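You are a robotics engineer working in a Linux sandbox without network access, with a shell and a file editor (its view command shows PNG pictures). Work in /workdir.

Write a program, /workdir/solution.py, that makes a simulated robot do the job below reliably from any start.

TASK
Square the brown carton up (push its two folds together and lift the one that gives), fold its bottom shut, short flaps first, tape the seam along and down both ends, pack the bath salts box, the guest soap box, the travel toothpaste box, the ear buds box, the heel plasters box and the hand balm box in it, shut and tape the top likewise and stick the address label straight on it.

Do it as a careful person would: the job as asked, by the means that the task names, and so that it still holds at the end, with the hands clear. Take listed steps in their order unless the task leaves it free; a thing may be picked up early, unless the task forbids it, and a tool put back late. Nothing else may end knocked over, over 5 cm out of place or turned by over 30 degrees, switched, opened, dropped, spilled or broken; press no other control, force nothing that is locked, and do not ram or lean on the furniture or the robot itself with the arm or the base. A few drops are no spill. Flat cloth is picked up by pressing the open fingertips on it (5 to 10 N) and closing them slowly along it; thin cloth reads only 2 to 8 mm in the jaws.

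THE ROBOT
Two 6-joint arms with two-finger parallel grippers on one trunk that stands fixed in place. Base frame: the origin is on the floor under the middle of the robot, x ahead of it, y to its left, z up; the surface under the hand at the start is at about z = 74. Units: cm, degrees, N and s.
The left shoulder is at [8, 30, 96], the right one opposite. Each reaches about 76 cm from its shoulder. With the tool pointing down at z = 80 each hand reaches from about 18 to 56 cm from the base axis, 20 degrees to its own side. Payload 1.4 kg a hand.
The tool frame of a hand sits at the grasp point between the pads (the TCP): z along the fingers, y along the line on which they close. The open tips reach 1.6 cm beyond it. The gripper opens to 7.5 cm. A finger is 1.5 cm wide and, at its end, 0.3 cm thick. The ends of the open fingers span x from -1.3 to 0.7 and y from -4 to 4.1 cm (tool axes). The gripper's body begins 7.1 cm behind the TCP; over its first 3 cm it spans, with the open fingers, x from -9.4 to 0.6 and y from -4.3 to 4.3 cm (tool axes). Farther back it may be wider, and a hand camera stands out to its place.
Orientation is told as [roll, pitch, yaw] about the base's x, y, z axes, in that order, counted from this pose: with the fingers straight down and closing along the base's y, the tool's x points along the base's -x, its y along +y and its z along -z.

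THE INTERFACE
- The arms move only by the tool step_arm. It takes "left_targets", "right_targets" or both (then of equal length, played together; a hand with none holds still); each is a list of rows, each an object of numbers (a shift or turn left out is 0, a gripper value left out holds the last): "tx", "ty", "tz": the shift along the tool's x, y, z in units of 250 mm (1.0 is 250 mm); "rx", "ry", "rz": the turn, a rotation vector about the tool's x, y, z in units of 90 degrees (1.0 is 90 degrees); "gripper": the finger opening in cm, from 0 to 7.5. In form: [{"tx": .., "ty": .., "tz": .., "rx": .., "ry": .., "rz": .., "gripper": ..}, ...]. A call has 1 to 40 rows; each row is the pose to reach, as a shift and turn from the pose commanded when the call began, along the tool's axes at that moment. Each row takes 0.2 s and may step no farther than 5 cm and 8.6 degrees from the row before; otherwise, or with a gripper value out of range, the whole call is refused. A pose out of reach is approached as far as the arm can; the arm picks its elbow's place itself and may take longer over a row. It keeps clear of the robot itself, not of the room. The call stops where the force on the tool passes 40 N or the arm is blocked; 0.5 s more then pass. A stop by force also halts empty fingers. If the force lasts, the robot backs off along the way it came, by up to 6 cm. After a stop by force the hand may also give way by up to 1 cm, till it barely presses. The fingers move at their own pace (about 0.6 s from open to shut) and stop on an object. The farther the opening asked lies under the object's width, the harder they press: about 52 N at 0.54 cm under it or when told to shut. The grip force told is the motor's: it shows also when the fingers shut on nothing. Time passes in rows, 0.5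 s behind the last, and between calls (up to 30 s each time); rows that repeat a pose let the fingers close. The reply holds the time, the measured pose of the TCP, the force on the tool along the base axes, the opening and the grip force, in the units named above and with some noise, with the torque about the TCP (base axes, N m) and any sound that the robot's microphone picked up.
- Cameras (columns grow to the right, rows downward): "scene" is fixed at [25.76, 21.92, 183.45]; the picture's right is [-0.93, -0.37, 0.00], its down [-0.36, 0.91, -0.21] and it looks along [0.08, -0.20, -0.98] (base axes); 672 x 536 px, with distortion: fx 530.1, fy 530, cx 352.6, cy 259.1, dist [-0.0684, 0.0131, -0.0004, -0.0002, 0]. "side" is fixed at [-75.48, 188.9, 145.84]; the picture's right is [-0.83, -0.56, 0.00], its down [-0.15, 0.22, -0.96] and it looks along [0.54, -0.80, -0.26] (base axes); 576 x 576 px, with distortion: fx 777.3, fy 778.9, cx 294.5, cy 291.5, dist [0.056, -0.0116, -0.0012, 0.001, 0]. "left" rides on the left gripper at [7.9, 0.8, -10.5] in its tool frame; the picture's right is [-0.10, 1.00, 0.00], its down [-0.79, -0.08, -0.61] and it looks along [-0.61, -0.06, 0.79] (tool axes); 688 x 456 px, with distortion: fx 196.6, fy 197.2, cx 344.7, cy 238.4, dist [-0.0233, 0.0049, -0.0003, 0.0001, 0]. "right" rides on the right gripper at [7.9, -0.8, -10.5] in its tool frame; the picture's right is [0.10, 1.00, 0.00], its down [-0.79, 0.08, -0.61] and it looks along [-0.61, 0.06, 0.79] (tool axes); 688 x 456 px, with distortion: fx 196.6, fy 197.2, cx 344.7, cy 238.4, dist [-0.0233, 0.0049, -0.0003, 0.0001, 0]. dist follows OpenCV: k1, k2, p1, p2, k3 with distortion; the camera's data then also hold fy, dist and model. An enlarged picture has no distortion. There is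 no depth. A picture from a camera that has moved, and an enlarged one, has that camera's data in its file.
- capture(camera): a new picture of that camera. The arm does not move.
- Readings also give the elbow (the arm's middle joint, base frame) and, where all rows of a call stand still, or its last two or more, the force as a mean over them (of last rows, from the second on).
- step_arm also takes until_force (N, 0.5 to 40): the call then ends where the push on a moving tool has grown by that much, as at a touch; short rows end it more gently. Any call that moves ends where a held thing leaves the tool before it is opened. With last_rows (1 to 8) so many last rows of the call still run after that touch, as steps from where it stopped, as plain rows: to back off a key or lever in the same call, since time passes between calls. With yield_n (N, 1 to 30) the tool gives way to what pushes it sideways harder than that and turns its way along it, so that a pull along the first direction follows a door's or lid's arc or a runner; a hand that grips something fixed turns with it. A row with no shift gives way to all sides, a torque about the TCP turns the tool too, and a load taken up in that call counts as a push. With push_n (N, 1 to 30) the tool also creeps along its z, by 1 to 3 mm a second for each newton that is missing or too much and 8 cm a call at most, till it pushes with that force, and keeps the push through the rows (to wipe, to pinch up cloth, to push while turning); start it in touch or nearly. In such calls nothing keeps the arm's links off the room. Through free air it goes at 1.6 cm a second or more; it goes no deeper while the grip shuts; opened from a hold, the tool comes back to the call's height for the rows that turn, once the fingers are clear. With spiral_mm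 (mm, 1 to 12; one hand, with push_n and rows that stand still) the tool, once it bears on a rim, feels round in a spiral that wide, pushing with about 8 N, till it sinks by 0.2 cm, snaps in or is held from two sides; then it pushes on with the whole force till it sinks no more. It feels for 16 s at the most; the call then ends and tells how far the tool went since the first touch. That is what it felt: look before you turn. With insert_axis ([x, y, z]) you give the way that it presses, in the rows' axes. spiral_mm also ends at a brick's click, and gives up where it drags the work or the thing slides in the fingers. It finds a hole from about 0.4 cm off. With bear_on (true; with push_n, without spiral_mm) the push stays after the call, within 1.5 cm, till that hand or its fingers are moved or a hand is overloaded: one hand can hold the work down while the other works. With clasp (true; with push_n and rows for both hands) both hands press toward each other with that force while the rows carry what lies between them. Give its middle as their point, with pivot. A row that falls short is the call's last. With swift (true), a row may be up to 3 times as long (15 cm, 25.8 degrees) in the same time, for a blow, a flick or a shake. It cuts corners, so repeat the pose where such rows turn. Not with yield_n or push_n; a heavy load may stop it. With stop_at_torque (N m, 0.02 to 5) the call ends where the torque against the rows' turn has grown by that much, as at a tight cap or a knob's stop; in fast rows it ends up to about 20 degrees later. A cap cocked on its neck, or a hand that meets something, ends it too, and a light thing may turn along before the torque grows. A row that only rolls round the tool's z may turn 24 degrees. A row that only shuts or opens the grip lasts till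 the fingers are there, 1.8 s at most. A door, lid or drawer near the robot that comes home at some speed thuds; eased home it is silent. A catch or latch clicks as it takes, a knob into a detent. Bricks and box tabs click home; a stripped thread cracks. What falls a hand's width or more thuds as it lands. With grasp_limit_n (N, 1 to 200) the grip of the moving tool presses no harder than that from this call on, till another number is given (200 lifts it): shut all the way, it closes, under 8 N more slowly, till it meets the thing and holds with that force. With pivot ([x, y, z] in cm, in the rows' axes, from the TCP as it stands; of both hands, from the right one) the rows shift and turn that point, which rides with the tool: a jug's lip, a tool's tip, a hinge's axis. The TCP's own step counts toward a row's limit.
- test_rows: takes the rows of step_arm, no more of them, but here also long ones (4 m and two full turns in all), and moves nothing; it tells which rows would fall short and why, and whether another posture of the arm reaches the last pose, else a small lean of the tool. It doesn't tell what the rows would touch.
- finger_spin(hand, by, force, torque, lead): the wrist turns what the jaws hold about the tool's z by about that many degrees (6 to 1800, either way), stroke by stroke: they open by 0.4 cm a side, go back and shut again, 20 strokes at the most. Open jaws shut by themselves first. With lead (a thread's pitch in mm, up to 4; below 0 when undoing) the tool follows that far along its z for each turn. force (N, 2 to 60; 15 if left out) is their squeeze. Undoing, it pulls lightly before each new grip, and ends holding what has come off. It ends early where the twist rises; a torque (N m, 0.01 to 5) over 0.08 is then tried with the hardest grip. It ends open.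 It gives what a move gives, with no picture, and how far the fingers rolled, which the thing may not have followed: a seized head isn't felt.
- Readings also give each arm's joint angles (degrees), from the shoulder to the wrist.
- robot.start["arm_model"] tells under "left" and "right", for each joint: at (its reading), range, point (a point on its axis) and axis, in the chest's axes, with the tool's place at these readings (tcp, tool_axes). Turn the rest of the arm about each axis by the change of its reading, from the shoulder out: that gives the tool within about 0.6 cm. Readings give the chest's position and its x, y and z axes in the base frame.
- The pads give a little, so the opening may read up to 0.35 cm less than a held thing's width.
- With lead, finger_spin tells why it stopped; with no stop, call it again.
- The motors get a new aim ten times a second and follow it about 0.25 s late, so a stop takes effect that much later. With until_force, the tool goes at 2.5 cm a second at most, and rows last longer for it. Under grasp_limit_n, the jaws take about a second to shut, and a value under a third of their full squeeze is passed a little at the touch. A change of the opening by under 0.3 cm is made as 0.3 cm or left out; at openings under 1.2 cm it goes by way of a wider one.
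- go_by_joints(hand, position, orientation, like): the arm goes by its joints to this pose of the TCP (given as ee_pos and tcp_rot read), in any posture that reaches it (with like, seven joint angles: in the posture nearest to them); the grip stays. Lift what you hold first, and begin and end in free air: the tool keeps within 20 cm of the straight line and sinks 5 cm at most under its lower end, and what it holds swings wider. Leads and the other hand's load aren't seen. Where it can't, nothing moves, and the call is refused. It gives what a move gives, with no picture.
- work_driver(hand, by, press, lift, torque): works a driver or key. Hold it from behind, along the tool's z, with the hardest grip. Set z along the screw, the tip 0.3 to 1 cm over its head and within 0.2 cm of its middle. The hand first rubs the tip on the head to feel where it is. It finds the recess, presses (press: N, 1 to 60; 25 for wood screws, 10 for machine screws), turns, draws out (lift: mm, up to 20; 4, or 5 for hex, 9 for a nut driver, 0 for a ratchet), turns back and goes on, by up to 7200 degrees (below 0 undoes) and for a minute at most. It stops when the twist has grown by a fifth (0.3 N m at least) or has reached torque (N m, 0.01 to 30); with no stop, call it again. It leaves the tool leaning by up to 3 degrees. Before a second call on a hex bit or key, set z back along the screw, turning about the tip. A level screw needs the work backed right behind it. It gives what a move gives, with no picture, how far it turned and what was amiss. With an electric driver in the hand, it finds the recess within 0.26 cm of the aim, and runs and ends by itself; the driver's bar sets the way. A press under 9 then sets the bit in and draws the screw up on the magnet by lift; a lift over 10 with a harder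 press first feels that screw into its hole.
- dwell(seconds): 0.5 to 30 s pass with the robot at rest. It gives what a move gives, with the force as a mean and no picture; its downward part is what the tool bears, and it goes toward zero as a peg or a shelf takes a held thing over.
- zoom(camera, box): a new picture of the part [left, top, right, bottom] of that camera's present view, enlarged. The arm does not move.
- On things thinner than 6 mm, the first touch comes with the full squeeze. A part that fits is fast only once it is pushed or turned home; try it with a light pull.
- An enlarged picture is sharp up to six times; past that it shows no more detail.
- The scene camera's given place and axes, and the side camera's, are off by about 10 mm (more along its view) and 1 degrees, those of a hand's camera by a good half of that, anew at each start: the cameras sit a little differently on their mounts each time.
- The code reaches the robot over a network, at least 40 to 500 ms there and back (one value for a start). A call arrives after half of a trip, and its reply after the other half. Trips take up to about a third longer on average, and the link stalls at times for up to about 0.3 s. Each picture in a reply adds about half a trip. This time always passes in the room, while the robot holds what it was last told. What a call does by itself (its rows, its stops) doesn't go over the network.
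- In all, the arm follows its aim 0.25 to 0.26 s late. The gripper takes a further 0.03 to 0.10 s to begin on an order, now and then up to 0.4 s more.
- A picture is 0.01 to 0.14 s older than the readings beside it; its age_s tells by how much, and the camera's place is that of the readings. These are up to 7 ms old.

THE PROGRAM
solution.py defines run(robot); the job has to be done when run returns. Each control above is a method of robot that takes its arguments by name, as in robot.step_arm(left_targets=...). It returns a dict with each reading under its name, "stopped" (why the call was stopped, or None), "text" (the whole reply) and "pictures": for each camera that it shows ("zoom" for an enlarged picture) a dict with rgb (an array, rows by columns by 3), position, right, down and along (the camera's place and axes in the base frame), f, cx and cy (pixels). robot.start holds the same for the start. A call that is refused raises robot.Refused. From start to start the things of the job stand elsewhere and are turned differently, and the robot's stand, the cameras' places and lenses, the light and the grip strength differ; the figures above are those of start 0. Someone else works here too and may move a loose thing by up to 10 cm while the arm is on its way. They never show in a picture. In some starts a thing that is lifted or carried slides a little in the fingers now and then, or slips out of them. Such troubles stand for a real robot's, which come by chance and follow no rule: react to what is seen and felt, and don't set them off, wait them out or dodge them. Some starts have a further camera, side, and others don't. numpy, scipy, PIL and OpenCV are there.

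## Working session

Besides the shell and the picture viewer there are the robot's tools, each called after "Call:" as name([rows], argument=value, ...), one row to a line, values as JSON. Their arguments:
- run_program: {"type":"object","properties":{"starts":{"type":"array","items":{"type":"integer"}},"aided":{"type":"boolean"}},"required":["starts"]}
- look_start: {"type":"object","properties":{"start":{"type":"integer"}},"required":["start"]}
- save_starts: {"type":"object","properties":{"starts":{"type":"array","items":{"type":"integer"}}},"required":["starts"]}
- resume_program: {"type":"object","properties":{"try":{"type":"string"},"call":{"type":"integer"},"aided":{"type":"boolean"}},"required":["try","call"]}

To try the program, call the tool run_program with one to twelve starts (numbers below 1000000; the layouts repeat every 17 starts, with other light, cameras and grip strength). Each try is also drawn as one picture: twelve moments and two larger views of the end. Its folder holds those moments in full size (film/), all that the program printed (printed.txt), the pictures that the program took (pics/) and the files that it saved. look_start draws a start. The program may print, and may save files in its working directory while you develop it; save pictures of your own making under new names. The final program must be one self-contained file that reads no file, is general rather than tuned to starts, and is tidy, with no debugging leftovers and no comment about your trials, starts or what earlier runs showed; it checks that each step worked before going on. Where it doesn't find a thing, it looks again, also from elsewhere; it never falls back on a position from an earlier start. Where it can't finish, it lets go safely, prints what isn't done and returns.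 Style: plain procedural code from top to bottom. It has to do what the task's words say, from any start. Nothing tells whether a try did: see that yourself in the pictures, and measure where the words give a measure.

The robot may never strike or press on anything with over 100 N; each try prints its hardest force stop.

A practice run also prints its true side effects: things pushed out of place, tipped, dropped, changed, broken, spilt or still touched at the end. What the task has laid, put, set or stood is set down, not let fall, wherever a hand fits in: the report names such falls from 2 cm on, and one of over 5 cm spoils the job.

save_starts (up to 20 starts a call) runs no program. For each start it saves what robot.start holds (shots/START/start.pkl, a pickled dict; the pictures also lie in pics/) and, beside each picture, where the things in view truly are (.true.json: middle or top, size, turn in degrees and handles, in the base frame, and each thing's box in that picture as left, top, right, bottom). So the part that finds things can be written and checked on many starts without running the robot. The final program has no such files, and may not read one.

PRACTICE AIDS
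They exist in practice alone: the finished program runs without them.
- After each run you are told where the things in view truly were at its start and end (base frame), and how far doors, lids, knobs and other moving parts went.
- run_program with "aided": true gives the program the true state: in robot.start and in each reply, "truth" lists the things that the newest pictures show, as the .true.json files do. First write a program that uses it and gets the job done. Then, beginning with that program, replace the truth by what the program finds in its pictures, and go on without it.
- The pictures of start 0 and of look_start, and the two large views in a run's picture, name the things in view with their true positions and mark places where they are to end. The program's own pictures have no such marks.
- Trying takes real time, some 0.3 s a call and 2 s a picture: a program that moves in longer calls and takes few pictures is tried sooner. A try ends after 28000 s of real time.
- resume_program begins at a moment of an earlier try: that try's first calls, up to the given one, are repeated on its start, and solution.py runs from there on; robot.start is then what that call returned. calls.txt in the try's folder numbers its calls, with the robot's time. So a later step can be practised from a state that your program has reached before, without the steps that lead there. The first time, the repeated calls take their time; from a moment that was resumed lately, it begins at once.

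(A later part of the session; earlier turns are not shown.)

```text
truly, parts that move: brown carton back bottom flap turns from 90 (shut) to 0 (open) degrees: 0 at the start, -12.1 to 90.3 on the way, 90 at the end; brown carton right bottom flap turns from 90 (shut) to 0 (open) degrees: -0 at the start, -0 to 148 on the way, 89.7 at the end; brown carton front bottom flap turns from 90 (shut) to 0 (open) degrees: 0 at the start, -1.2 to 90.3 on the way, 90 at the end; brown carton left bottom flap turns from 90 (shut) to 0 (open) degrees: 0 at the start, 0 to 150.1 on the way, 89.7 at the end; brown carton back wall turns from 90 (shut) to 0 (open) degrees: 178 at the start, 47.5 to 178 on the way, 92.4 at the end; brown carton left wall turns from 90 (shut) to 0 (open) degrees: 2 at the start, 2 to 132.5 on the way, 87.6 at the end; brown carton back top flap turns from 90 (shut) to 0 (open) degrees: 0 at the start, -3.7 to 90.3 on the way, 90.2 at the end; brown carton left top flap turns from 90 (shut) to 0 (open) degrees: 0 at the start, 0 to 144.4 on the way, 90 at the end
ALL DONE

start 24: the program ran to its end; ended at 1253 s after 581 calls; force stops 0; side effects: none; picture: runs/110_start24/film.png
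truly, at the start (base frame, cm): brown carton middle [38.1, 9.2, 74.2], turned -78.0 degrees; bath salts box middle [40.6, 51.7, 76.0], turned -42.0 degrees; brown carton inside top [33.7, 8.3, 81.8], turned -78.0 degrees; guest soap box middle [27.6, 51.5, 75.5], turned -87.0 degrees; travel toothpaste box middle [55.1, 23.8, 75.4], turned -69.0 degrees; ear buds box middle [63.3, -14.5, 75.9], turned 100.0 degrees; heel plasters box middle [32.1, 32.9, 75.2], turned 76.0 degrees; hand balm box middle [45.9, -24.6, 76.0], turned 106.0 degrees; address label middle [55.3, 41.4, 81.5], turned -101.0 degrees; red tape gun middle [46.8, -38.3, 76.9], turned -5.0 degrees; brown carton left bottom flap middle [29.0, 10.9, 74.8], turned to 0.0 degrees (shut 90.0, open 0.0); brown carton left wall middle [37.4, 12.7, 74.8], turned to 2.0 degrees (shut 90.0, open 0.0); brown carton front bottom flap middle [29.4, 7.4, 74.2], turned to 0.0 degrees (shut 90.0, open 0.0); brown carton right bottom flap middle [33.6, -10.6, 74.4], turned to -0.0 degrees (shut 90.0, open 0.0); brown carton left top flap middle [45.7, 14.4, 74.8], turned to 0.0 degrees (shut 90.0, open 0.0); brown carton back bottom flap middle [32.5, -7.3, 75.1], turned to 0.0 degrees (shut 90.0, open 0.0)
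truly, at the end (base frame, cm): brown carton middle [34.2, 28.2, 86.3], turned 81.0 degrees; bath salts box middle [40.6, 51.7, 76.0], turned -42.0 degrees; brown carton inside top [26.7, 29.5, 90.7], turned 81.0 degrees; guest soap box middle [27.6, 51.5, 75.5], turned -87.0 degrees; travel toothpaste box middle [55.5, 27.8, 75.4], turned -2.0 degrees; ear buds box middle [63.1, -36.3, 75.9], turned -2.0 degrees; heel plasters box middle [32.1, 32.9, 75.2], turned 76.0 degrees; hand balm box middle [51.6, -36.3, 76.0], turned 173.0 degrees; address label middle [55.3, 41.4, 81.5], turned -101.0 degrees; brown carton right wall middle [28.5, 40.7, 86.3], turned to 88.3 degrees (shut 90.0, open 0.0); brown carton right bottom flap middle [27.8, 37.0, 90.9], turned to 89.8 degrees (shut 90.0, open 0.0); brown carton back bottom flap middle [19.6, 31.1, 95.1], turned to 6.8 degrees (shut 90.0, open 0.0); brown carton back wall middle [19.2, 31.2, 86.3], turned to 91.7 degrees (shut 90.0, open 0.0); brown carton front bottom flap middle [31.3, 28.7, 93.6], turned to 52.4 degrees (shut 90.0, open 0.0); brown carton back top flap middle [19.2, 31.2, 77.4], turned to 1.3 degrees (shut 90.0, open 0.0); brown carton left bottom flap middle [25.6, 22.4, 91.0], turned to 88.4 degrees (shut 90.0, open 0.0)
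truly, parts that move: brown carton left bottom flap turns from 90 (shut) to 0 (open) degrees: 0 at the start, -0.2 to 145.7 on the way, 88.4 at the end; brown carton left wall turns from 90 (shut) to 0 (open) degrees: 2 at the start, 2 to 134.5 on the way, 90.4 at the end; brown carton front bottom flap turns from 90 (shut) to 0 (open) degrees: 0 at the start, -0.9 to 90.4 on the way, 52.4 at the end; brown carton right bottom flap turns from 90 (shut) to 0 (open) degrees: -0 at the start, -0 to 150.5 on the way, 89.8 at the end; brown carton left top flap turns from 90 (shut) to 0 (open) degrees: 0 at the start, -22.7 to 3.9 on the way, -8 at the end; brown carton back bottom flap turns from 90 (shut) to 0 (open) degrees: 0 at the start, -12.9 to 76.7 on the way, 6.8 at the end; brown carton front top flap turns from 90 (shut) to 0 (open) degrees: 0 at the start, -69.4 to 1.6 on the way, -69.4 at the end; brown carton back wall turns from 90 (shut) to 0 (open) degrees: 178 at the start, 45.5 to 178 on the way, 91.7 at the end
394 tape the bottom Trouble: the carton is not to be made out
409 tape the bottom Trouble: the carton is not to be made out
432 tape the bottom Trouble: the carton is not to be made out
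452 tape the bottom Trouble: the carton is not to be made out
475 tape the bottom Trouble: the carton is not to be made out
495 tape the bottom Trouble: the carton is not to be made out
518 tape the bottom Trouble: the carton is not to be made out
538 tape the bottom Trouble: the carton is not to be made out
561 tape the bottom Trouble: the carton is not to be made out
581 tape the bottom Trouble: the carton is not to be made out
GAVE UP tape the bottom

start 25: the program ran to its end; ended at 2311 s after 930 calls; force stops 0; side effects: none; picture: runs/110_start25/film.png
truly, at the start (base frame, cm): brown carton middle [49.9, -10.3, 74.2], turned -87.0 degrees; bath salts box middle [37.7, 11.4, 76.0], turned 80.0 degrees; brown carton inside top [45.4, -10.5, 81.8], turned -87.0 degrees; guest soap box middle [50.4, 34.3, 75.5], turned -117.0 degrees; travel toothpaste box middle [64.3, 13.2, 75.4], turned 22.0 degrees; ear buds box middle [68.9, -38.0, 75.9], turned 48.0 degrees; heel plasters box middle [69.1, -12.6, 75.2], turned -173.0 degrees; hand balm box middle [50.2, -40.0, 76.0], turned 30.0 degrees; address label middle [62.8, 25.8, 81.5], turned -65.0 degrees; brown carton front bottom flap middle [41.0, -10.8, 74.2], turned to 0.0 degrees (shut 90.0, open 0.0); brown carton left bottom flap middle [41.2, -7.2, 74.8], turned to 0.0 degrees (shut 90.0, open 0.0); brown carton back bottom flap middle [41.8, -25.7, 75.1], turned to 0.0 degrees (shut 90.0, open 0.0); brown carton right bottom flap middle [42.4, -29.2, 74.4], turned to -0.0 degrees (shut 90.0, open 0.0); brown carton left wall middle [49.7, -6.8, 74.8], turned to 2.0 degrees (shut 90.0, open 0.0); brown carton back wall middle [50.7, -25.3, 75.1], turned to 178.0 degrees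 (shut 90.0, open 0.0); brown carton right wall middle [50.9, -28.8, 74.4], turned to 2.0 degrees (shut 90.0, open 0.0)
truly, at the end (base frame, cm): brown carton middle [52.5, -1.2, 79.2], turned -27.0 degrees; bath salts box middle [49.2, -4.7, 76.6], turned -32.0 degrees; brown carton inside top [49.0, -8.0, 74.8], turned -27.0 degrees; guest soap box middle [54.6, -12.4, 76.2], turned 149.0 degrees; travel toothpaste box middle [43.8, -8.6, 76.2], turned 153.0 degrees; ear buds box middle [50.0, -6.1, 80.4], turned 62.0 degrees; heel plasters box middle [57.5, -7.3, 75.9], turned 152.0 degrees; hand balm box middle [46.8, -12.4, 79.2], turned 156.0 degrees; address label middle [51.1, -4.6, 84.5], turned -117.0 degrees; brown carton back wall middle [45.9, -15.1, 79.2], turned to 91.9 degrees (shut 90.0, open 0.0); brown carton back top flap middle [47.7, -11.7, 84.3], turned to 90.3 degrees (shut 90.0, open 0.0); brown carton right top flap middle [55.7, -11.6, 83.9], turned to 90.0 degrees (shut 90.0, open 0.0); brown carton left top flap middle [42.7, -4.7, 83.9], turned to 90.0 degrees (shut 90.0, open 0.0); brown carton back bottom flap middle [47.7, -11.7, 74.2], turned to 90.0 degrees (shut 90.0, open 0.0); red tape gun middle [56.9, -53.8, 76.9], turned 8.0 degrees; label feeder middle [65.1, 26.9, 77.7], turned -65.0 degrees
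truly, parts that move: brown carton front bottom flap turns from 90 (shut) to 0 (open) degrees: 0 at the start, -0.8 to 90.3 on the way, 90 at the end; brown carton left bottom flap turns from 90 (shut) to 0 (open) degrees: 0 at the start, -0.3 to 143.9 on the way, 89.7 at the end; brown carton back bottom flap turns from 90 (shut) to 0 (open) degrees: 0 at the start, -11.4 to 90.3 on the way, 90 at the end; brown carton right bottom flap turns from 90 (shut) to 0 (open) degrees: -0 at the start, -0.1 to 147.5 on the way, 89.7 at the end; brown carton left wall turns from 90 (shut) to 0 (open) degrees: 2 at the start, 2 to 134.6 on the way, 88.1 at the end; brown carton back wall turns from 90 (shut) to 0 (open) degrees: 178 at the start, 45.4 to 178 on the way, 91.9 at the end; brown carton right wall turns from 90 (shut) to 0 (open) degrees: 2 at the start, 2 to 134.6 on the way, 88.1 at the end; brown carton left top flap turns from 90 (shut) to 0 (open) degrees: 0 at the start, 0 to 131.2 on the way, 90 at the end
506 pack the travel toothpaste box Trouble: the travel toothpaste box has moved
ALL DONE

start 26: the program ran to its end; ended at 2488 s after 994 calls; force stops 1, the hardest at 40 N; side effects: none; picture: runs/110_start26/film.png
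truly, at the start (base frame, cm): brown carton middle [40.7, -9.2, 74.2], turned -97.0 degrees; bath salts box middle [35.6, 24.6, 76.0], turned 100.0 degrees; brown carton inside top [36.3, -8.6, 81.8], turned -97.0 degrees; guest soap box middle [64.8, 3.6, 75.5], turned -128.0 degrees; travel toothpaste box middle [42.5, 38.5, 75.4], turned 46.0 degrees; ear buds box middle [59.1, -33.4, 75.9], turned -145.0 degrees; heel plasters box middle [36.3, 8.7, 75.2], turned 22.0 degrees; hand balm box middle [32.0, -40.3, 76.0], turned -104.0 degrees; address label middle [58.5, 24.9, 81.5], turned -98.0 degrees; brown carton front bottom flap middle [31.9, -8.0, 74.2], turned to 0.0 degrees (shut 90.0, open 0.0); brown carton left bottom flap middle [32.8, -4.6, 74.8], turned to 0.0 degrees (shut 90.0, open 0.0); brown carton back bottom flap middle [30.0, -22.9, 75.1], turned to 0.0 degrees (shut 90.0, open 0.0); brown carton left wall middle [41.2, -5.7, 74.8], turned to 2.0 degrees (shut 90.0, open 0.0); brown carton back wall middle [38.8, -24.1, 75.1], turned to 178.0 degrees (shut 90.0, open 0.0); brown carton right bottom flap middle [29.9, -26.4, 74.4], turned to -0.0 degrees (shut 90.0, open 0.0); brown carton front top flap middle [49.6, -10.3, 74.2], turned to 0.0 degrees (shut 90.0, open 0.0)
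truly, at the end (base frame, cm): brown carton middle [52.5, -1.2, 79.2], turned -27.0 degrees; bath salts box middle [49.1, -5.1, 76.6], turned -32.0 degrees; brown carton inside top [49.0, -8.0, 74.8], turned -27.0 degrees; guest soap box middle [54.2, -13.1, 76.2], turned 148.0 degrees; travel toothpaste box middle [43.8, -9.4, 76.2], turned 154.0 degrees; ear buds box middle [49.9, -5.9, 80.4], turned -116.0 degrees; heel plasters box middle [57.2, -7.8, 75.9], turned -29.0 degrees; hand balm box middle [46.7, -12.4, 79.3], turned -26.0 degrees; address label middle [49.9, -4.8, 84.6], turned -119.0 degrees; brown carton back wall middle [45.9, -15.1, 79.2], turned to 91.9 degrees (shut 90.0, open 0.0); brown carton back top flap middle [47.6, -11.7, 84.3], turned to 90.1 degrees (shut 90.0, open 0.0); brown carton right top flap middle [55.7, -11.6, 83.9], turned to 90.0 degrees (shut 90.0, open 0.0); label feeder middle [61.1, 24.7, 77.7], turned -99.0 degrees; brown carton left top flap middle [42.7, -4.7, 83.9], turned to 90.0 degrees (shut 90.0, open 0.0); brown carton back bottom flap middle [47.6, -11.7, 74.2], turned to 90.0 degrees (shut 90.0, open 0.0); brown carton front top flap middle [50.7, -4.6, 84.3], turned to 90.3 degrees (shut 90.0, open 0.0)
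truly, parts that move: brown carton front bottom flap turns from 90 (shut) to 0 (open) degrees: 0 at the start, -1.4 to 90.4 on the way, 90 at the end; brown carton left bottom flap turns from 90 (shut) to 0 (open) degrees: 0 at the start, -0.4 to 150.8 on the way, 89.7 at the end; brown carton back bottom flap turns from 90 (shut) to 0 (open) degrees: 0 at the start, -12.1 to 90.3 on the way, 90 at the end; brown carton left wall turns from 90 (shut) to 0 (open) degrees: 2 at the start, 2 to 131.8 on the way, 88.1 at the end; brown carton back wall turns from 90 (shut) to 0 (open) degrees: 178 at the start, 48.2 to 178 on the way, 91.9 at the end; brown carton right bottom flap turns from 90 (shut) to 0 (open) degrees: -0 at the start, -0 to 149.6 on the way, 89.7 at the end; brown carton front top flap turns from 90 (shut) to 0 (open) degrees: 0 at the start, -1.9 to 90.3 on the way, 90.3 at the end; brown carton left top flap turns from 90 (shut) to 0 (open) degrees: 0 at the start, 0 to 131.1 on the way, 90 at the end
196 square the carton up Trouble: a move was stopped
687 pack the hand balm box Trouble: the hand balm box has moved
ALL DONE

start 27: the program ran to its end; ended at 1163 s after 572 calls; force stops 0; side effects: none; picture: runs/110_start27/film.png
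truly, at the start (base frame, cm): brown carton middle [30.2, -1.0, 74.2], turned -58.0 degrees; bath salts box middle [20.2, 40.5, 76.0], turned -99.0 degrees; brown carton inside top [26.4, -3.4, 81.8], turned -58.0 degrees; guest soap box middle [32.1, 34.9, 75.5], turned 103.0 degrees; travel toothpaste box middle [48.5, 16.3, 75.4], turned -30.0 degrees; ear buds box middle [52.0, 3.3, 75.9], turned 9.0 degrees; heel plasters box middle [22.9, 21.3, 75.2], turned -113.0 degrees; hand balm box middle [52.2, -30.2, 76.0], turned -179.0 degrees; address label middle [45.9, 34.7, 81.5], turned -82.0 degrees; brown carton left wall middle [28.3, 2.0, 74.8], turned to 2.0 degrees (shut 90.0, open 0.0); brown carton left bottom flap middle [21.1, -2.6, 74.8], turned to 0.0 degrees (shut 90.0, open 0.0); brown carton front bottom flap middle [22.7, -5.7, 74.2], turned to 0.0 degrees (shut 90.0, open 0.0); brown carton left top flap middle [35.5, 6.5, 74.8], turned to 0.0 degrees (shut 90.0, open 0.0); brown carton front top flap middle [37.7, 3.8, 74.2], turned to 0.0 degrees (shut 90.0, open 0.0); brown carton back wall middle [38.2, -13.6, 75.1], turned to 178.0 degrees (shut 90.0, open 0.0); brown carton back bottom flap middle [30.7, -18.4, 75.1], turned to 0.0 degrees (shut 90.0, open 0.0)
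truly, at the end (base frame, cm): brown carton middle [36.8, 60.9, 86.2], turned 139.0 degrees; bath salts box middle [18.1, 38.2, 76.0], turned -99.0 degrees; brown carton inside top [31.9, 55.2, 90.9], turned 139.0 degrees; guest soap box middle [36.6, 27.9, 75.5], turned 118.0 degrees; travel toothpaste box middle [42.2, 53.4, 75.4], turned 34.0 degrees; ear buds box middle [62.2, 27.5, 75.9], turned -2.0 degrees; heel plasters box middle [22.9, 21.3, 75.2], turned -113.0 degrees; hand balm box middle [55.2, -39.8, 76.0], turned 169.0 degrees; address label middle [46.3, 35.3, 81.5], turned -86.0 degrees; brown carton right bottom flap middle [26.0, 60.2, 91.1], turned to 90.0 degrees (shut 90.0, open 0.0); brown carton back bottom flap middle [27.0, 50.7, 95.4], turned to 14.1 degrees (shut 90.0, open 0.0); brown carton right wall middle [23.1, 62.6, 86.4], turned to 87.4 degrees (shut 90.0, open 0.0); brown carton back wall middle [26.3, 49.7, 86.7], turned to 92.6 degrees (shut 90.0, open 0.0); brown carton front bottom flap middle [35.0, 58.8, 93.7], turned to 52.1 degrees (shut 90.0, open 0.0); brown carton right top flap middle [23.0, 62.4, 77.9], turned to 1.0 degrees (shut 90.0, open 0.0); brown carton left bottom flap middle [37.3, 50.7, 91.1], turned to 90.7 degrees (shut 90.0, open 0.0)
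truly, parts that move: brown carton left wall turns from 90 (shut) to 0 (open) degrees: 2 at the start, 2 to 135 on the way, 89.4 at the end; brown carton left bottom flap turns from 90 (shut) to 0 (open) degrees: 0 at the start, -0.3 to 151.8 on the way, 90.7 at the end; brown carton front bottom flap turns from 90 (shut) to 0 (open) degrees: 0 at the start, -1.3 to 90.4 on the way, 52.1 at the end; brown carton left top flap turns from 90 (shut) to 0 (open) degrees: 0 at the start, 0 to 2.1 on the way, 0.2 at the end; brown carton front top flap turns from 90 (shut) to 0 (open) degrees: 0 at the start, -131.3 to 1.9 on the way, -50.6 at the end; brown carton back wall turns from 90 (shut) to 0 (open) degrees: 178 at the start, 45 to 178 on the way, 92.6 at the end; brown carton back bottom flap turns from 90 (shut) to 0 (open) degrees: 0 at the start, -44.8 to 76.4 on the way, 14.1 at the end; brown carton back top flap turns from 90 (shut) to 0 (open) degrees: 0 at the start, -1.5 to 3.2 on the way, 0.7 at the end
390 tape the bottom Trouble: the carton is not to be made out
411 tape the bottom Trouble: the carton is not to be made out
434 tape the bottom Trouble: the carton is not to be made out
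470 tape the bottom Trouble: a place is out of reach
510 tape the bottom Trouble: a place is out of reach
546 tape the bottom Trouble: a place is out of reach
572 tape the bottom Trouble: the carton is not to be made out
GAVE UP tape the bottom

start 28: the program ran to its end; ended at 2340 s after 991 calls; force stops 0; side effects: none; picture: runs/110_start28/film.png
truly, at the start (base frame, cm): brown carton middle [35.5, 11.6, 74.2], turned -84.0 degrees; bath salts box middle [33.5, 51.9, 76.0], turned 146.0 degrees; brown carton inside top [31.0, 11.1, 81.8], turned -84.0 degrees; guest soap box middle [32.4, 29.2, 75.5], turned 80.0 degrees; travel toothpaste box middle [34.2, 39.9, 75.4], turned 15.0 degrees; ear buds box middle [57.7, 4.2, 75.9], turned -167.0 degrees; heel plasters box middle [56.2, 21.4, 75.2], turned 22.0 degrees; hand balm box middle [26.8, -19.7, 76.0], turned 92.0 degrees; address label middle [50.1, 34.9, 81.5], turned -89.0 degrees; brown carton back bottom flap middle [28.3, -4.3, 75.1], turned to 0.0 degrees (shut 90.0, open 0.0); brown carton back wall middle [37.2, -3.3, 75.1], turned to 178.0 degrees (shut 90.0, open 0.0); brown carton front bottom flap middle [26.6, 10.6, 74.2], turned to 0.0 degrees (shut 90.0, open 0.0); brown carton left bottom flap middle [26.6, 14.1, 74.8], turned to 0.0 degrees (shut 90.0, open 0.0); brown carton left wall middle [35.1, 15.1, 74.8], turned to 2.0 degrees (shut 90.0, open 0.0); brown carton back top flap middle [46.0, -2.3, 75.1], turned to 0.0 degrees (shut 90.0, open 0.0); brown carton left top flap middle [43.5, 16.0, 74.8], turned to 0.0 degrees (shut 90.0, open 0.0)
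truly, at the end (base frame, cm): brown carton middle [52.6, -1.4, 79.2], turned -27.0 degrees; bath salts box middle [49.2, -5.0, 76.6], turned -31.0 degrees; brown carton inside top [49.1, -8.2, 74.8], turned -27.0 degrees; guest soap box middle [54.6, -12.7, 76.2], turned -32.0 degrees; travel toothpaste box middle [43.9, -9.0, 76.2], turned 153.0 degrees; ear buds box middle [50.1, -6.1, 80.4], turned -116.0 degrees; heel plasters box middle [57.5, -7.6, 75.9], turned -28.0 degrees; hand balm box middle [46.7, -12.7, 79.3], turned 153.0 degrees; address label middle [51.1, -4.8, 84.5], turned -119.0 degrees; red tape gun middle [44.8, -36.3, 76.9], turned 22.0 degrees; label feeder middle [52.7, 34.9, 77.7], turned -89.0 degrees; brown carton back wall middle [46.1, -15.3, 79.2], turned to 91.9 degrees (shut 90.0, open 0.0); brown carton back top flap middle [47.8, -11.9, 84.3], turned to 90.2 degrees (shut 90.0, open 0.0); brown carton right top flap middle [55.9, -11.8, 83.9], turned to 90.0 degrees (shut 90.0, open 0.0); brown carton left top flap middle [42.8, -4.9, 83.9], turned to 90.0 degrees (shut 90.0, open 0.0); brown carton back bottom flap middle [47.8, -11.9, 74.2], turned to 90.0 degrees (shut 90.0, open 0.0)
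truly, parts that move: brown carton back bottom flap turns from 90 (shut) to 0 (open) degrees: 0 at the start, -11.2 to 90.4 on the way, 90 at the end; brown carton back wall turns from 90 (shut) to 0 (open) degrees: 178 at the start, 45 to 178 on the way, 91.9 at the end; brown carton front bottom flap turns from 90 (shut) to 0 (open) degrees: 0 at the start, -0.5 to 90.4 on the way, 90 at the end; brown carton left bottom flap turns from 90 (shut) to 0 (open) degrees: 0 at the start, -0.3 to 152.2 on the way, 89.7 at the end; brown carton left wall turns from 90 (shut) to 0 (open) degrees: 2 at the start, 2 to 135 on the way, 88.1 at the end; brown carton back top flap turns from 90 (shut) to 0 (open) degrees: 0 at the start, -3.7 to 90.3 on the way, 90.2 at the end; brown carton left top flap turns from 90 (shut) to 0 (open) degrees: 0 at the start, 0 to 131.2 on the way, 90 at the end; brown carton front top flap turns from 90 (shut) to 0 (open) degrees: 0 at the start, -1.5 to 90.3 on the way, 90.3 at the end
593 pack the guest soap box Trouble: the guest soap box has moved
ALL DONE

start 31: the program ran to its end; ended at 1615 s after 646 calls; force stops 0; side effects: none; picture: runs/110_start31/film.png
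truly, at the start (base frame, cm): brown carton middle [47.3, 5.4, 74.2], turned -97.0 degrees; bath salts box middle [37.7, 39.7, 76.0], turned -99.0 degrees; brown carton inside top [42.8, 5.9, 81.8], turned -97.0 degrees; guest soap box middle [46.0, 24.3, 75.5], turned -84.0 degrees; travel toothpaste box middle [71.0, 6.9, 75.4], turned -80.0 degrees; ear buds box middle [68.3, -11.0, 75.9], turned -83.0 degrees; heel plasters box middle [52.8, 37.1, 75.2], turned -124.0 degrees; hand balm box middle [39.4, -26.5, 76.0], turned -43.0 degrees; address label middle [71.3, 28.5, 81.5], turned -103.0 degrees; brown carton back bottom flap middle [36.6, -8.4, 75.1], turned to 0.0 degrees (shut 90.0, open 0.0); brown carton left bottom flap middle [39.3, 9.9, 74.8], turned to 0.0 degrees (shut 90.0, open 0.0); brown carton right bottom flap middle [36.6, -11.9, 74.4], turned to -0.0 degrees (shut 90.0, open 0.0); brown carton front bottom flap middle [38.4, 6.5, 74.2], turned to 0.0 degrees (shut 90.0, open 0.0); brown carton left wall middle [47.7, 8.9, 74.8], turned to 2.0 degrees (shut 90.0, open 0.0); brown carton back wall middle [45.5, -9.5, 75.1], turned to 178.0 degrees (shut 90.0, open 0.0); brown carton left top flap middle [56.1, 7.9, 74.8], turned to 0.0 degrees (shut 90.0, open 0.0)
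truly, at the end (base frame, cm): brown carton middle [-25.3, 30.7, 15.5], turned -137.0 degrees; bath salts box middle [38.0, 39.8, 76.0], turned -100.0 degrees; guest soap box middle [40.2, 56.1, 75.5], turned -143.0 degrees; travel toothpaste box middle [43.0, 28.1, 75.4], turned -3.0 degrees; ear buds box middle [67.2, -39.7, 75.9], turned 171.0 degrees; heel plasters box middle [52.8, 37.1, 75.2], turned -124.0 degrees; hand balm box middle [47.3, -36.2, 76.0], turned 171.0 degrees; address label middle [71.3, 28.5, 81.5], turned -103.0 degrees; red tape gun middle [43.3, -55.8, 76.9], turned 32.0 degrees
truly, parts that move: brown carton back bottom flap turns from 90 (shut) to 0 (open) degrees: 0 at the start, -39.9 to 77 on the way, 32 at the end; brown carton left bottom flap turns from 90 (shut) to 0 (open) degrees: 0 at the start, 0 to 151.7 on the way, 90.4 at the end; brown carton right bottom flap turns from 90 (shut) to 0 (open) degrees: -0 at the start, -0 to 148.5 on the way, 89 at the end; brown carton front bottom flap turns from 90 (shut) to 0 (open) degrees: 0 at the start, -1.1 to 90.4 on the way, 52.5 at the end; brown carton left wall turns from 90 (shut) to 0 (open) degrees: 2 at the start, 2 to 135 on the way, 87.4 at the end; brown carton back wall turns from 90 (shut) to 0 (open) degrees: 178 at the start, 45 to 178 on the way, 92.6 at the end; brown carton left top flap turns from 90 (shut) to 0 (open) degrees: 0 at the start, 0 to 3.8 on the way, 0.9 at the end; brown carton back top flap turns from 90 (shut) to 0 (open) degrees: 0 at the start, -0.7 to 0.7 on the way, 0.7 at the end
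499 tape the bottom Trouble: the carton is not to be made out
514 tape the bottom Trouble: the carton is not to be made out
537 tape the bottom Trouble: the carton is not to be made out
571 tape the bottom Trouble: a place is out of reach
579 tape the bottom Trouble: the arm finds no free way
590 tape the bottom Trouble: the carton is not to be made out
599 tape the bottom Trouble: a place is out of reach
607 tape the bottom Trouble: the arm finds no free way
618 tape the bottom Trouble: the carton is not to be made out
627 tape the bottom Trouble: a place is out of reach
635 tape the bottom Trouble: the arm finds no free way
646 tape the bottom Trouble: the carton is not to be made out
GAVE UP tape the bottom
```

```bash
cd /workdir; for n in 21 24 27 31 19 23; do echo "== $n"; awk '/checkpoint 08/{f=1} f{print} /TROUBLE|checkpoint 09/{if(f)exit}' runs/110_start$n/log.txt | grep -v "SEEN\|in hand fit\|DONE" | cut -c1-135 | sed 's/  \[call //; s/roller //; s/C \[.*//' | tr '\n' ';' | cut -c1-900; echo; done
```

```text
== 21
471 INHAND gun prior [-0.5 -0.5  0.6] seen [-0.3 -0.1  0.2] turned 4.3;473 TRACK true [49.5 -7.8 86.6] hd -27 up [ 0. -0. -1.] th 87 bb=34 fb=53 lb=93 rb=90 | prior (-0.1,-0.0,-0.0) hd -0.2 sh 0  | seen (-0;480 heard: rip];480 press [-12.2   0.6  -4.5] b=9 ;481 heard: rip];484 on top [-11.9   1.   -0.7] b=15 ;488 heard: snap];490 hold 3.0;495 down [ 14.1   2.5 -11. ] b=54 ;496 cut [ 13.1   6.2 -11.4] b=30 ;497 cut [ 13.    6.3 -11.3] b=25 ;498 cut [ 13.3   6.2 -11.1] b=19 ;520 TROUBLE Trouble('the carton is not to be made out') @ tape_seam:2278 > track:3050 > track:1404 > require:191  th=89.2 bb=21 bt=3 fb;

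== 24
345 INHAND gun prior [-0.7  0.2  0.7] seen [-0.5  0.3  0.3] turned 2.8;347 TRACK true [49.8 -8.2 86.6] hd -26 up [-0.  0. -1.] th 87 bb=34 fb=53 lb=89 rb=91 | prior (0.1,0.3,-0.0) hd 0.3 sh -1 lb+4 | seen (;354 heard: rip];354 press [-11.5   0.3  -4.6] b=8 ;355 heard: rip];358 on top [-11.1   0.9  -0.6] b=14 ;362 heard: snap];364 hold 3.1;369 down [14.3  1.5 -9.3] b=54 ;370 cut [ 16.3   5.9 -12.4] b=23 ;371 cut [ 17.3   6.1 -12.1] b=16 ;372 cut [ 18.2   6.1 -11.9] b=9 ;394 TROUBLE Trouble('the carton is not to be made out') @ tape_seam:2278 > track:3050 > track:1404 > require:191  th=92.1 bb=21 fb=52 l;

== 27
341 INHAND gun prior [-0.4 -0.4  0.7] seen [-0.4 -0.5  0.4] turned 2.9;343 TRACK true [48.  -7.3 86.6] hd -27 up [-0. -0. -1.] th 87 bb=32 fb=53 lb=92 rb=91 | prior (0.1,-0.2,-0.0) hd 0.1 sh -0 lb-3 | seen ;350 heard: rip];350 press [-11.7   0.3  -4.9] b=8 ;351 heard: rip];354 on top [-11.2   0.8  -0.3] b=15 ;358 heard: snap];360 hold 4.0;365 down [13.  -0.8 -5.3] b=55 ;366 cut [13.3 -1.3 -4.9] b=27 ;367 cut [13.3 -1.4 -4.7] b=21 ;368 cut [13.3 -1.4 -4.6] b=15 ;390 TROUBLE Trouble('the carton is not to be made out') @ tape_seam:2278 > track:3050 > track:1404 > require:191  th=87.5 bb=31 fb=52 l;

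== 31
450 INHAND gun prior [-0.  -0.4  0.5] seen [-0.1 -0.3  0.4] turned 1.6;452 TRACK true [49.7 -7.7 86.6] hd -27 up [ 0. -0. -1.] th 87 bb=33 fb=53 lb=92 rb=90 | prior (0.1,-0.1,-0.0) hd 0.2 sh 0  | seen (0.0,;459 heard: rip];459 press [-11.8   0.3  -5. ] b=8 ;460 heard: rip];463 on top [-11.4   0.8  -0.5] b=15 ;467 heard: snap];469 hold 3.2;474 down [12.8  0.4 -6.9] b=56 ;475 cut [11.1  0.  -5. ] b=29 ;476 cut [11.2 -0.5 -4.9] b=23 ;477 cut [ 9.6 -0.8 -4.1] b=19 ;499 TROUBLE Trouble('the carton is not to be made out') @ tape_seam:2278 > track:3050 > track:1404 > require:191  th=87.4 bb=32 fb=52 l;

== 19
392 INHAND gun prior [-0.4 -0.7  0.7] seen [-0.4 -0.7  0.3] turned 5.3;394 TRACK true [50.  -7.5 86.6] hd -28 up [ 0.  0. -1.] th 87 bb=32 fb=53 lb=92 rb=91 | prior (-0.0,-0.1,-0.0) hd -0.1 sh 1  | seen (0.;401 heard: rip];401 press [-11.3   0.3  -5.3] b=7 ;402 heard: rip];405 on top [-7.8  0.1 -0. ] b=11 ;406 heard: snap];411 hold 3.1;416 down [12.1 -0.2 -5.8] b=56 ;417 cut [12.3 -0.4 -5.5] b=28 ;418 cut [12.5 -0.6 -5.4] b=22 ;419 cut [12.6 -0.8 -5.1] b=16 ;433 TRACK true [50.  -8.4 86.6] hd -26 up [ 0.  0. -1.] th 87 fb=53 ft=1 lb=92 rb=91 | prior (0.0,0.8,-0.0) hd -2.1 sh 0 fb+37 | seen (;434 contrast [4.4 5.6 8.  5.6 7.1] redder [-0.1 -0.1 -1.6 -0.2 -0.1];440 contrast [0.  0.3 0.2] redder [ 0. -0. -0.];440 TROUBLE Trouble('the tape does not run down both ends') @ tape_seam:2282 > require:191  th=87.4 fb=53 ft=1 lb=92 rb=91 [47.6, -14.4;

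== 23
373 INHAND gun prior [-0.6 -0.8  0.5] seen [-0.2 -0.7  0.5] turned 3.1;375 TRACK true [49.8 -7.6 86.6] hd -26 up [-0. -0. -1.] th 87 bb=32 fb=53 lb=91 rb=90 | prior (0.0,-0.4,-0.0) hd -0.2 sh -0  | seen (0.;382 heard: rip];382 press [-12.    0.3  -4.5] b=9 ;383 heard: rip];386 heard: rip];386 on top [-8.   0.1  0. ] b=11 ;387 heard: rip, rip];392 heard: rip, rip, rip, rip];392 hold 3.8;397 heard: rip, rip];397 down [11.8  0.2 -5.5] b=56 ;398 heard: snap];398 cut [12.  -0.4 -5.5] b=28 ;412 TRACK true [49.9 -7.5 86.6] hd -26 up [-0.  0. -1.] th 88 bb=90 fb=90 lb=91 rb=90 | prior (-0.1,-0.5,-0.0) hd -0.0 sh -0  | seen (-;413 contrast [6.9 6.3 5.9 5.1 4.1] redder [2.1 2.  1.9 1.8 1.7];419 contrast [4.3 4.2 5.5] redder [1.6 1.8 2. ];425 contrast [1.1 1.1 1.2] redder [0.9 1.  0.9];
```

```bash
cd /workdir && wc -l src/*.py && cat src/tape.py
```

```text
   320 src/dev.py
   381 src/find.py
   292 src/fold.py
   150 src/job.py
   173 src/kin.py
    74 src/label.py
   216 src/motion.py
   317 src/pack.py
   190 src/plan.py
   324 src/see.py
   157 src/shapes.py
   124 src/square.py
   248 src/tape.py
   177 src/turn.py
  3143 total


# ---------------------------------------------------------------- the tape gun

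# The gun's frame: x from the handle to the roll, y to the blade's side, z up as it lies.
ROLLER, ROLL, ROLLER_RADIUS = vec(14.17, -5.05, 0), vec(3.6, 0.9, 0), 1.2
GUN_WEIGHT, GUN_CENTRE = 4.3, vec(3, -0.5, 0)
GUN_BALLS = np.array([(*(ROLL + 3.4 * toward(a) + z * Z), 2.0) for a in range(0, 360, 40) for z in (-1, 1)]
                     + [(x, -1.7, -0.6, 1.6) for x in (-14, -11.5, -9, -6.5, -4)]
                     + [(*(ROLLER + z * Z), ROLLER_RADIUS) for z in (-1.6, 0, 1.6)] + [(11.5, -3.2, -2, 1.2), (9.5, -2.2, -2, 1.6)])
# The wrist can take the gun as it is found only one way round, and can tape with it only the other way round.
PLAIN_GRIP, TAPING_GRIP = (vec(-6, -1.7, -0.6), aim(0, 20)), (vec(-6, -1.7, -0.6), aim(0, 10, 180))
END_WALL, TAIL = LONG + ROLLER_RADIUS, 6.3
# The roller's places along the seam and below the top, and the gun's tilts.
FIRST_WALL = ((-END_WALL - 1.5, 6.0, 10), (-END_WALL, -1, 10))
LAST_WALL = ((9.5, 0, 30), (END_WALL + 1, -1, 58), (END_WALL, TAIL, 55), (END_WALL, TAIL, 35))


def at_gun(pose, grip):
    """How much room the right hand has to take the gun with a grip."""
    return min(margin("right", backed_off(compose(pose, grip), by), hand_balls(5.5), room("gun")[1:]) for by in (0, 6))


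def take_gun(grip):
    """Take the gun by its handle and raise it a little."""
    for name in [name for name in SLOTS if name in S.pose and name not in S.packed]:
        if clearance(moved(hand_balls(5.5), compose(S.pose["gun"], grip)), S.blocks[name]) < 0.2:
            move_aside(name)
    fingers(right=5.5)
    go("right", backed_off(compose(S.pose["gun"], grip), 6))
    stayed("gun")
    pose = compose(S.pose["gun"], grip)
    move(right=[backed_off(pose, 3), pose], step=1.0, hold=1)
    fingers(5, right=0)
    require(abs(gap("right") - 2.2) < 0.5, "the fingers missed the gun's handle")
    take_up("right", "gun", grip, GUN_BALLS)
    S.load["right"] = GUN_WEIGHT, point_of(invert(grip), GUN_CENTRE)
    lift(2.5 * Z, "right", step=1.0)


def lay_gun(target):
    pose = compose(target, S.grip["right"])
    go("right", shifted(pose, 2.5 * Z))
    move(right=[pose], step=0.6)
    S.load.clear()
    move(right=[pose], hold=1)
    let_go("right", target, 5.5)
    move(right=[backed_off(pose, 6)])


def turn_gun():
    """Lay the gun down aside, turned so that it can be taken either way round."""
    def judge(pose):
        balls = moved(GUN_BALLS, pose)
        return min(clearance(balls, room("gun")[1:] + work_area()), (balls[:, 0] - balls[:, 3]).min() - S.near_edge + 4, 69 + balls[:, 1].min(),
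                   at_gun(pose, PLAIN_GRIP), at_gun(pose, TAPING_GRIP))

    relocate("gun")
    take_gun(max((PLAIN_GRIP, TAPING_GRIP), key=lambda grip: min(slack("right", compose(S.pose["gun"], grip)), 10)))
    places = [(vec(x, y, THINGS["gun"].height), turn(Z, yaw)) for x, y, yaw in zip(*grid(range(34, 56, 3), range(-58, -41, 3), range(35, 86, 10)))]
    target = first_good(sorted(places, key=lambda pose: norm(pose[0] - (42, -54, 77))), judge, 2.0)
    dbg('gun to', target[0], heading_of(target[1][:, 0]))
    lay_gun(target)
    stand_by("right")
    relocate("gun")


def fetch_gun(grip):
    relocate("gun")
    if at_gun(S.pose["gun"], grip) < 0.3:
        turn_gun()
    take_gun(grip)


def return_gun():
    fetch_gun(PLAIN_GRIP)
    lay_gun(S.home)
    stand_by("right")
    relocate("gun")
    require(norm(S.pose["gun"][0] - S.home[0]) < 3 and angle_between(S.pose["gun"][1], S.home[1]) < 15, "the gun is not back")


def gun_axes(travel, tilt):
    """The gun upright over its roller, its handle tilted ahead by an angle."""
    c, s = cos_sin(tilt)
    return axes_of(-s * travel - c * Z, s * Z - c * travel, np.cross(Z, travel))


def roller_spot(along, down):
    """The roller's middle when it lies at a distance along the seam and below its place on top of the carton."""
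    return S.pose["carton"][0] + along * seam_direction() + (HIGH + WALL / 2 + ROLLER_RADIUS - down) * Z


def rolling(along, down, tilt, push=np.zeros(3)):
    """The right hand's pose with the gun's roller at a place on the seam, where it exerts a force."""
    grip = S.grip.get("right", TAPING_GRIP)
    return placed(roller_spot(along, down), gun_axes(seam_direction(), tilt) @ grip[1], point_of(invert(grip), ROLLER), push)


def hand_with_gun():
    return np.vstack([hand_balls(2.2), moved(GUN_BALLS, invert(TAPING_GRIP))])


def straddle():
    """The left hand's pose with a fingertip on each long flap."""
    R = aim(heading_of(-seam_direction()), 50)
    return roller_spot(6, ROLLER_RADIUS - 0.5) - R @ TIP_BALL, R


def plan_hold():
    """The margin and the pose of the left hand as it presses on the carton's top while the gun works on the last wall."""
    rival = np.vstack([body_balls("right", rolling(*stage), hand_with_gun()) for stage in LAST_WALL])
    heading, lean, along = grid(range(-130, -50, 10), (36, 46, 56), (-4, 0, 4))
    R = aim(heading, lean)
    poses = roller_spot(along[:, None], ROLLER_RADIUS - 0.5) + 5 * np.cross(seam_direction(), Z) - R @ TIP_BALL, R
    margins = np.minimum(margin("left", poses, hand_balls(0, 1.0), room(*CARTON_PARTS), rival), slack("left", shifted(poses, 4 * Z)) / 6 + 1)
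    return margins.max(), pick(poses, margins.argmax())


def seam_spot(end):
    """Where the carton can stand for its long flaps to be folded and taped."""
    def taping():
        least = min(margin("right", rolling(*stage), hand_with_gun(), room(*CARTON_PARTS)) for stage in FIRST_WALL + LAST_WALL)
        return min(least + 0.3, plan_hold()[0])

    def judge(pose):
        return min(supposing(pose, lambda: min(plan_long_breaks(end)[-1], carton_margin([pose]))),
                   supposing(pose, taping, {(face, end): 90.0 for face in LONG_FACES}))

    return first_good([spot_pose(spot, end) for spot in SEAM_SPOTS], judge)


def gaps_to_seam(end):
    """How far the far and the near long flap's edges are from the seam, seen from above."""
    return FLAP * (1 - cos_sin(angles_of(faces_for_hands(LONG_FACES).values(), end))[1])


def shut_enough(end):
    return gaps_to_seam(end).sum() < 6.0


def hold_flaps_down(end):
    """Press both long flaps shut with the left hand, a finger on each."""
    faces = faces_for_hands(LONG_FACES)
    far, near = gaps_to_seam(end)
    pose, aside = straddle(), (far - near) / 2 * outward(faces["left"])
    fingers(left=7.5)
    go("left", shifted(pose, 7 * Z + aside))
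    move([with_tip(shifted(pose, 3.5 * Z + aside), -4 * Z), with_tip(shifted(pose, 1.5 * Z), -10 * Z), with_tip(pose, -20 * Z)], step=0.7)
    note_flaps(LONG_FACES, end, 90.0)


def start_strip():
    """Roll tape up the first end wall, harder if it is not heard to stick, and over the edge.

    The roller must be rising when it takes hold, or the strip tears off again."""
    go("right", rolling(*FIRST_WALL[0]))
    for push in (7, 9, 11):
        ahead = push * seam_direction()
        move(right=[rolling(-END_WALL - 0.8, 5.0, 10), rolling(-END_WALL - 0.6, 7.0, 10)], step=0.6)
        move(right=[rolling(-END_WALL, 6.6, 10), rolling(-END_WALL, 5.4, 10, ahead), rolling(-END_WALL, 3.9, 10, ahead)], step=0.6)
        dbg(gt('press'))
        if S.sounds[-1:] == ["rip"]:
            break
    move(right=[rolling(-END_WALL, 2.2, 10, ahead)], step=0.6)
    for landing in (-9.7, -9.0, -8.0):
        move(right=[rolling(-END_WALL, 2.2, 10), rolling(-END_WALL - 0.5, -1, 10)], step=0.6)
        move(right=[rolling(landing, -1, 10), rolling(landing, 0, 10)], step=0.6)
        move(right=[rolling(landing + 2.5, 0, 10, -6 * Z)], step=0.6)
        dbg(gt('on top'))
        if falls_short("right")[2] < 0.9:
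            break


def roll_along_seam():
    """The left hand gives way to the roller, and then holds the carton down beside the seam."""
    move(right=[rolling(1, 0, 10, -6 * Z)], step=0.6)
    move([straddle(), shifted(straddle(), 3 * Z + 2 * seam_direction())], step=1.0)
    fingers(left=0)
    stand_by("left")
    move(right=[rolling(9.5, 0, 30, -6 * Z)], step=0.6)
    least, holding = plan_hold()
    dbg('hold', least)
    go("left", shifted(holding, 3 * Z))
    move([holding, with_tip(holding, -22 * Z)], step=0.8)


def end_strip():
    """Roll the tape down the last wall and tilt the blade into it till it is heard to part."""
    back = -6 * seam_direction()
    move(right=[rolling(9.5, 0, 30), rolling(10, -1, 35), rolling(END_WALL + 1, -1, 58), rolling(END_WALL + 1, 2.4, 58), rolling(END_WALL, 2.4, 58)], step=0.7)
    move(right=[rolling(END_WALL, 2.4, 58, back)] * 2 + [rolling(END_WALL, TAIL, 55, back)], step=0.5, hold=1)
    dbg(gt('down'))
    for tilts in ((48, 41, 34, 27), (21,), (15,)):
        move(right=[rolling(END_WALL, TAIL, tilt, back) for tilt in np.repeat(tilts, 2)], step=0.5)
        dbg(gt('cut'))
        if "snap" in S.sounds:
            break
    move(right=[rolling(END_WALL + 1, TAIL, 27), rolling(END_WALL + 4, 5, 27), rolling(END_WALL + 2, -8, 20)], step=1.0)
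    move([aimed("left")[:2], shifted(aimed("left")[:2], 4 * Z)])


def tape_share(view, points):
    """At which share of some points on the strip's line a view shows the tape: redder than the carton beside it, or glossy."""
    spots = points[:, None] + np.array([-4.2, -1.2, 1.2, 4.2])[:, None] * np.cross(Z, seam_direction())
    pixels = project(view.lens, view_pose(view), spots)[0].astype(np.float32)
    colours = np.log(cv2.remap(cv2.blur(view.rgb, (5, 5)), pixels, None, cv2.INTER_LINEAR, borderMode=cv2.BORDER_REPLICATE))
    steps = colours[:, 1:3] - colours[:, ::3]
    contrast, redder = norm(steps).min(1), (steps @ (1, -1, 0)).min(1)
    dbg('contrast', contrast[::3] * 10, 'redder', redder[::3] * 10)
    return np.mean((contrast > 0.16) | (redder > 0.03))


def seam_is_taped():
    points = roller_spot(np.linspace(-10, 10, 15)[:, None], ROLLER_RADIUS)
    return all(tape_share(view, points) > 0.85 for view in shoot("scene", surroundings("carton")))


def end_is_taped(hand):
    """Look at the end wall on a hand's side."""
    points = roller_spot(SIDE[hand] * LONG, ROLLER_RADIUS + np.linspace(1.0, 3.4, 7)[:, None])
    around = np.vstack([points + side * np.cross(Z, seam_direction()) for side in (-4.5, 4.5)])
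    go(hand, viewpoint(hand, around[::3], SIDE[hand] * seam_direction()))
    rest()
    views = shoot(hand, np.vstack([around - 3 * Z, around + 2 * Z]))
    dbg(keep('end' + hand, views))
    stand_by(hand)
    return all(tape_share(view, points) > 0.8 for view in views)


def tape_seam(end):
    fetch_gun(TAPING_GRIP)
    go("right", rolling(-3, -10, 20))
    look_in_hand("right")
    track()
    hold_flaps_down(end)
    start_strip()
    roll_along_seam()
    end_strip()
    stand_by("left")
    lay_gun(S.former["gun"])
    stand_by("right")
    note_flaps(SHORT_FACES + LONG_FACES, end, 90.0)
    track()
    if not seam_is_taped():
        track(*[(face, end) for face in LONG_FACES])
        raise Trouble("the tape does not cover the seam")
    require(all(map(end_is_taped, HANDS)), "the tape does not run down both ends")
```

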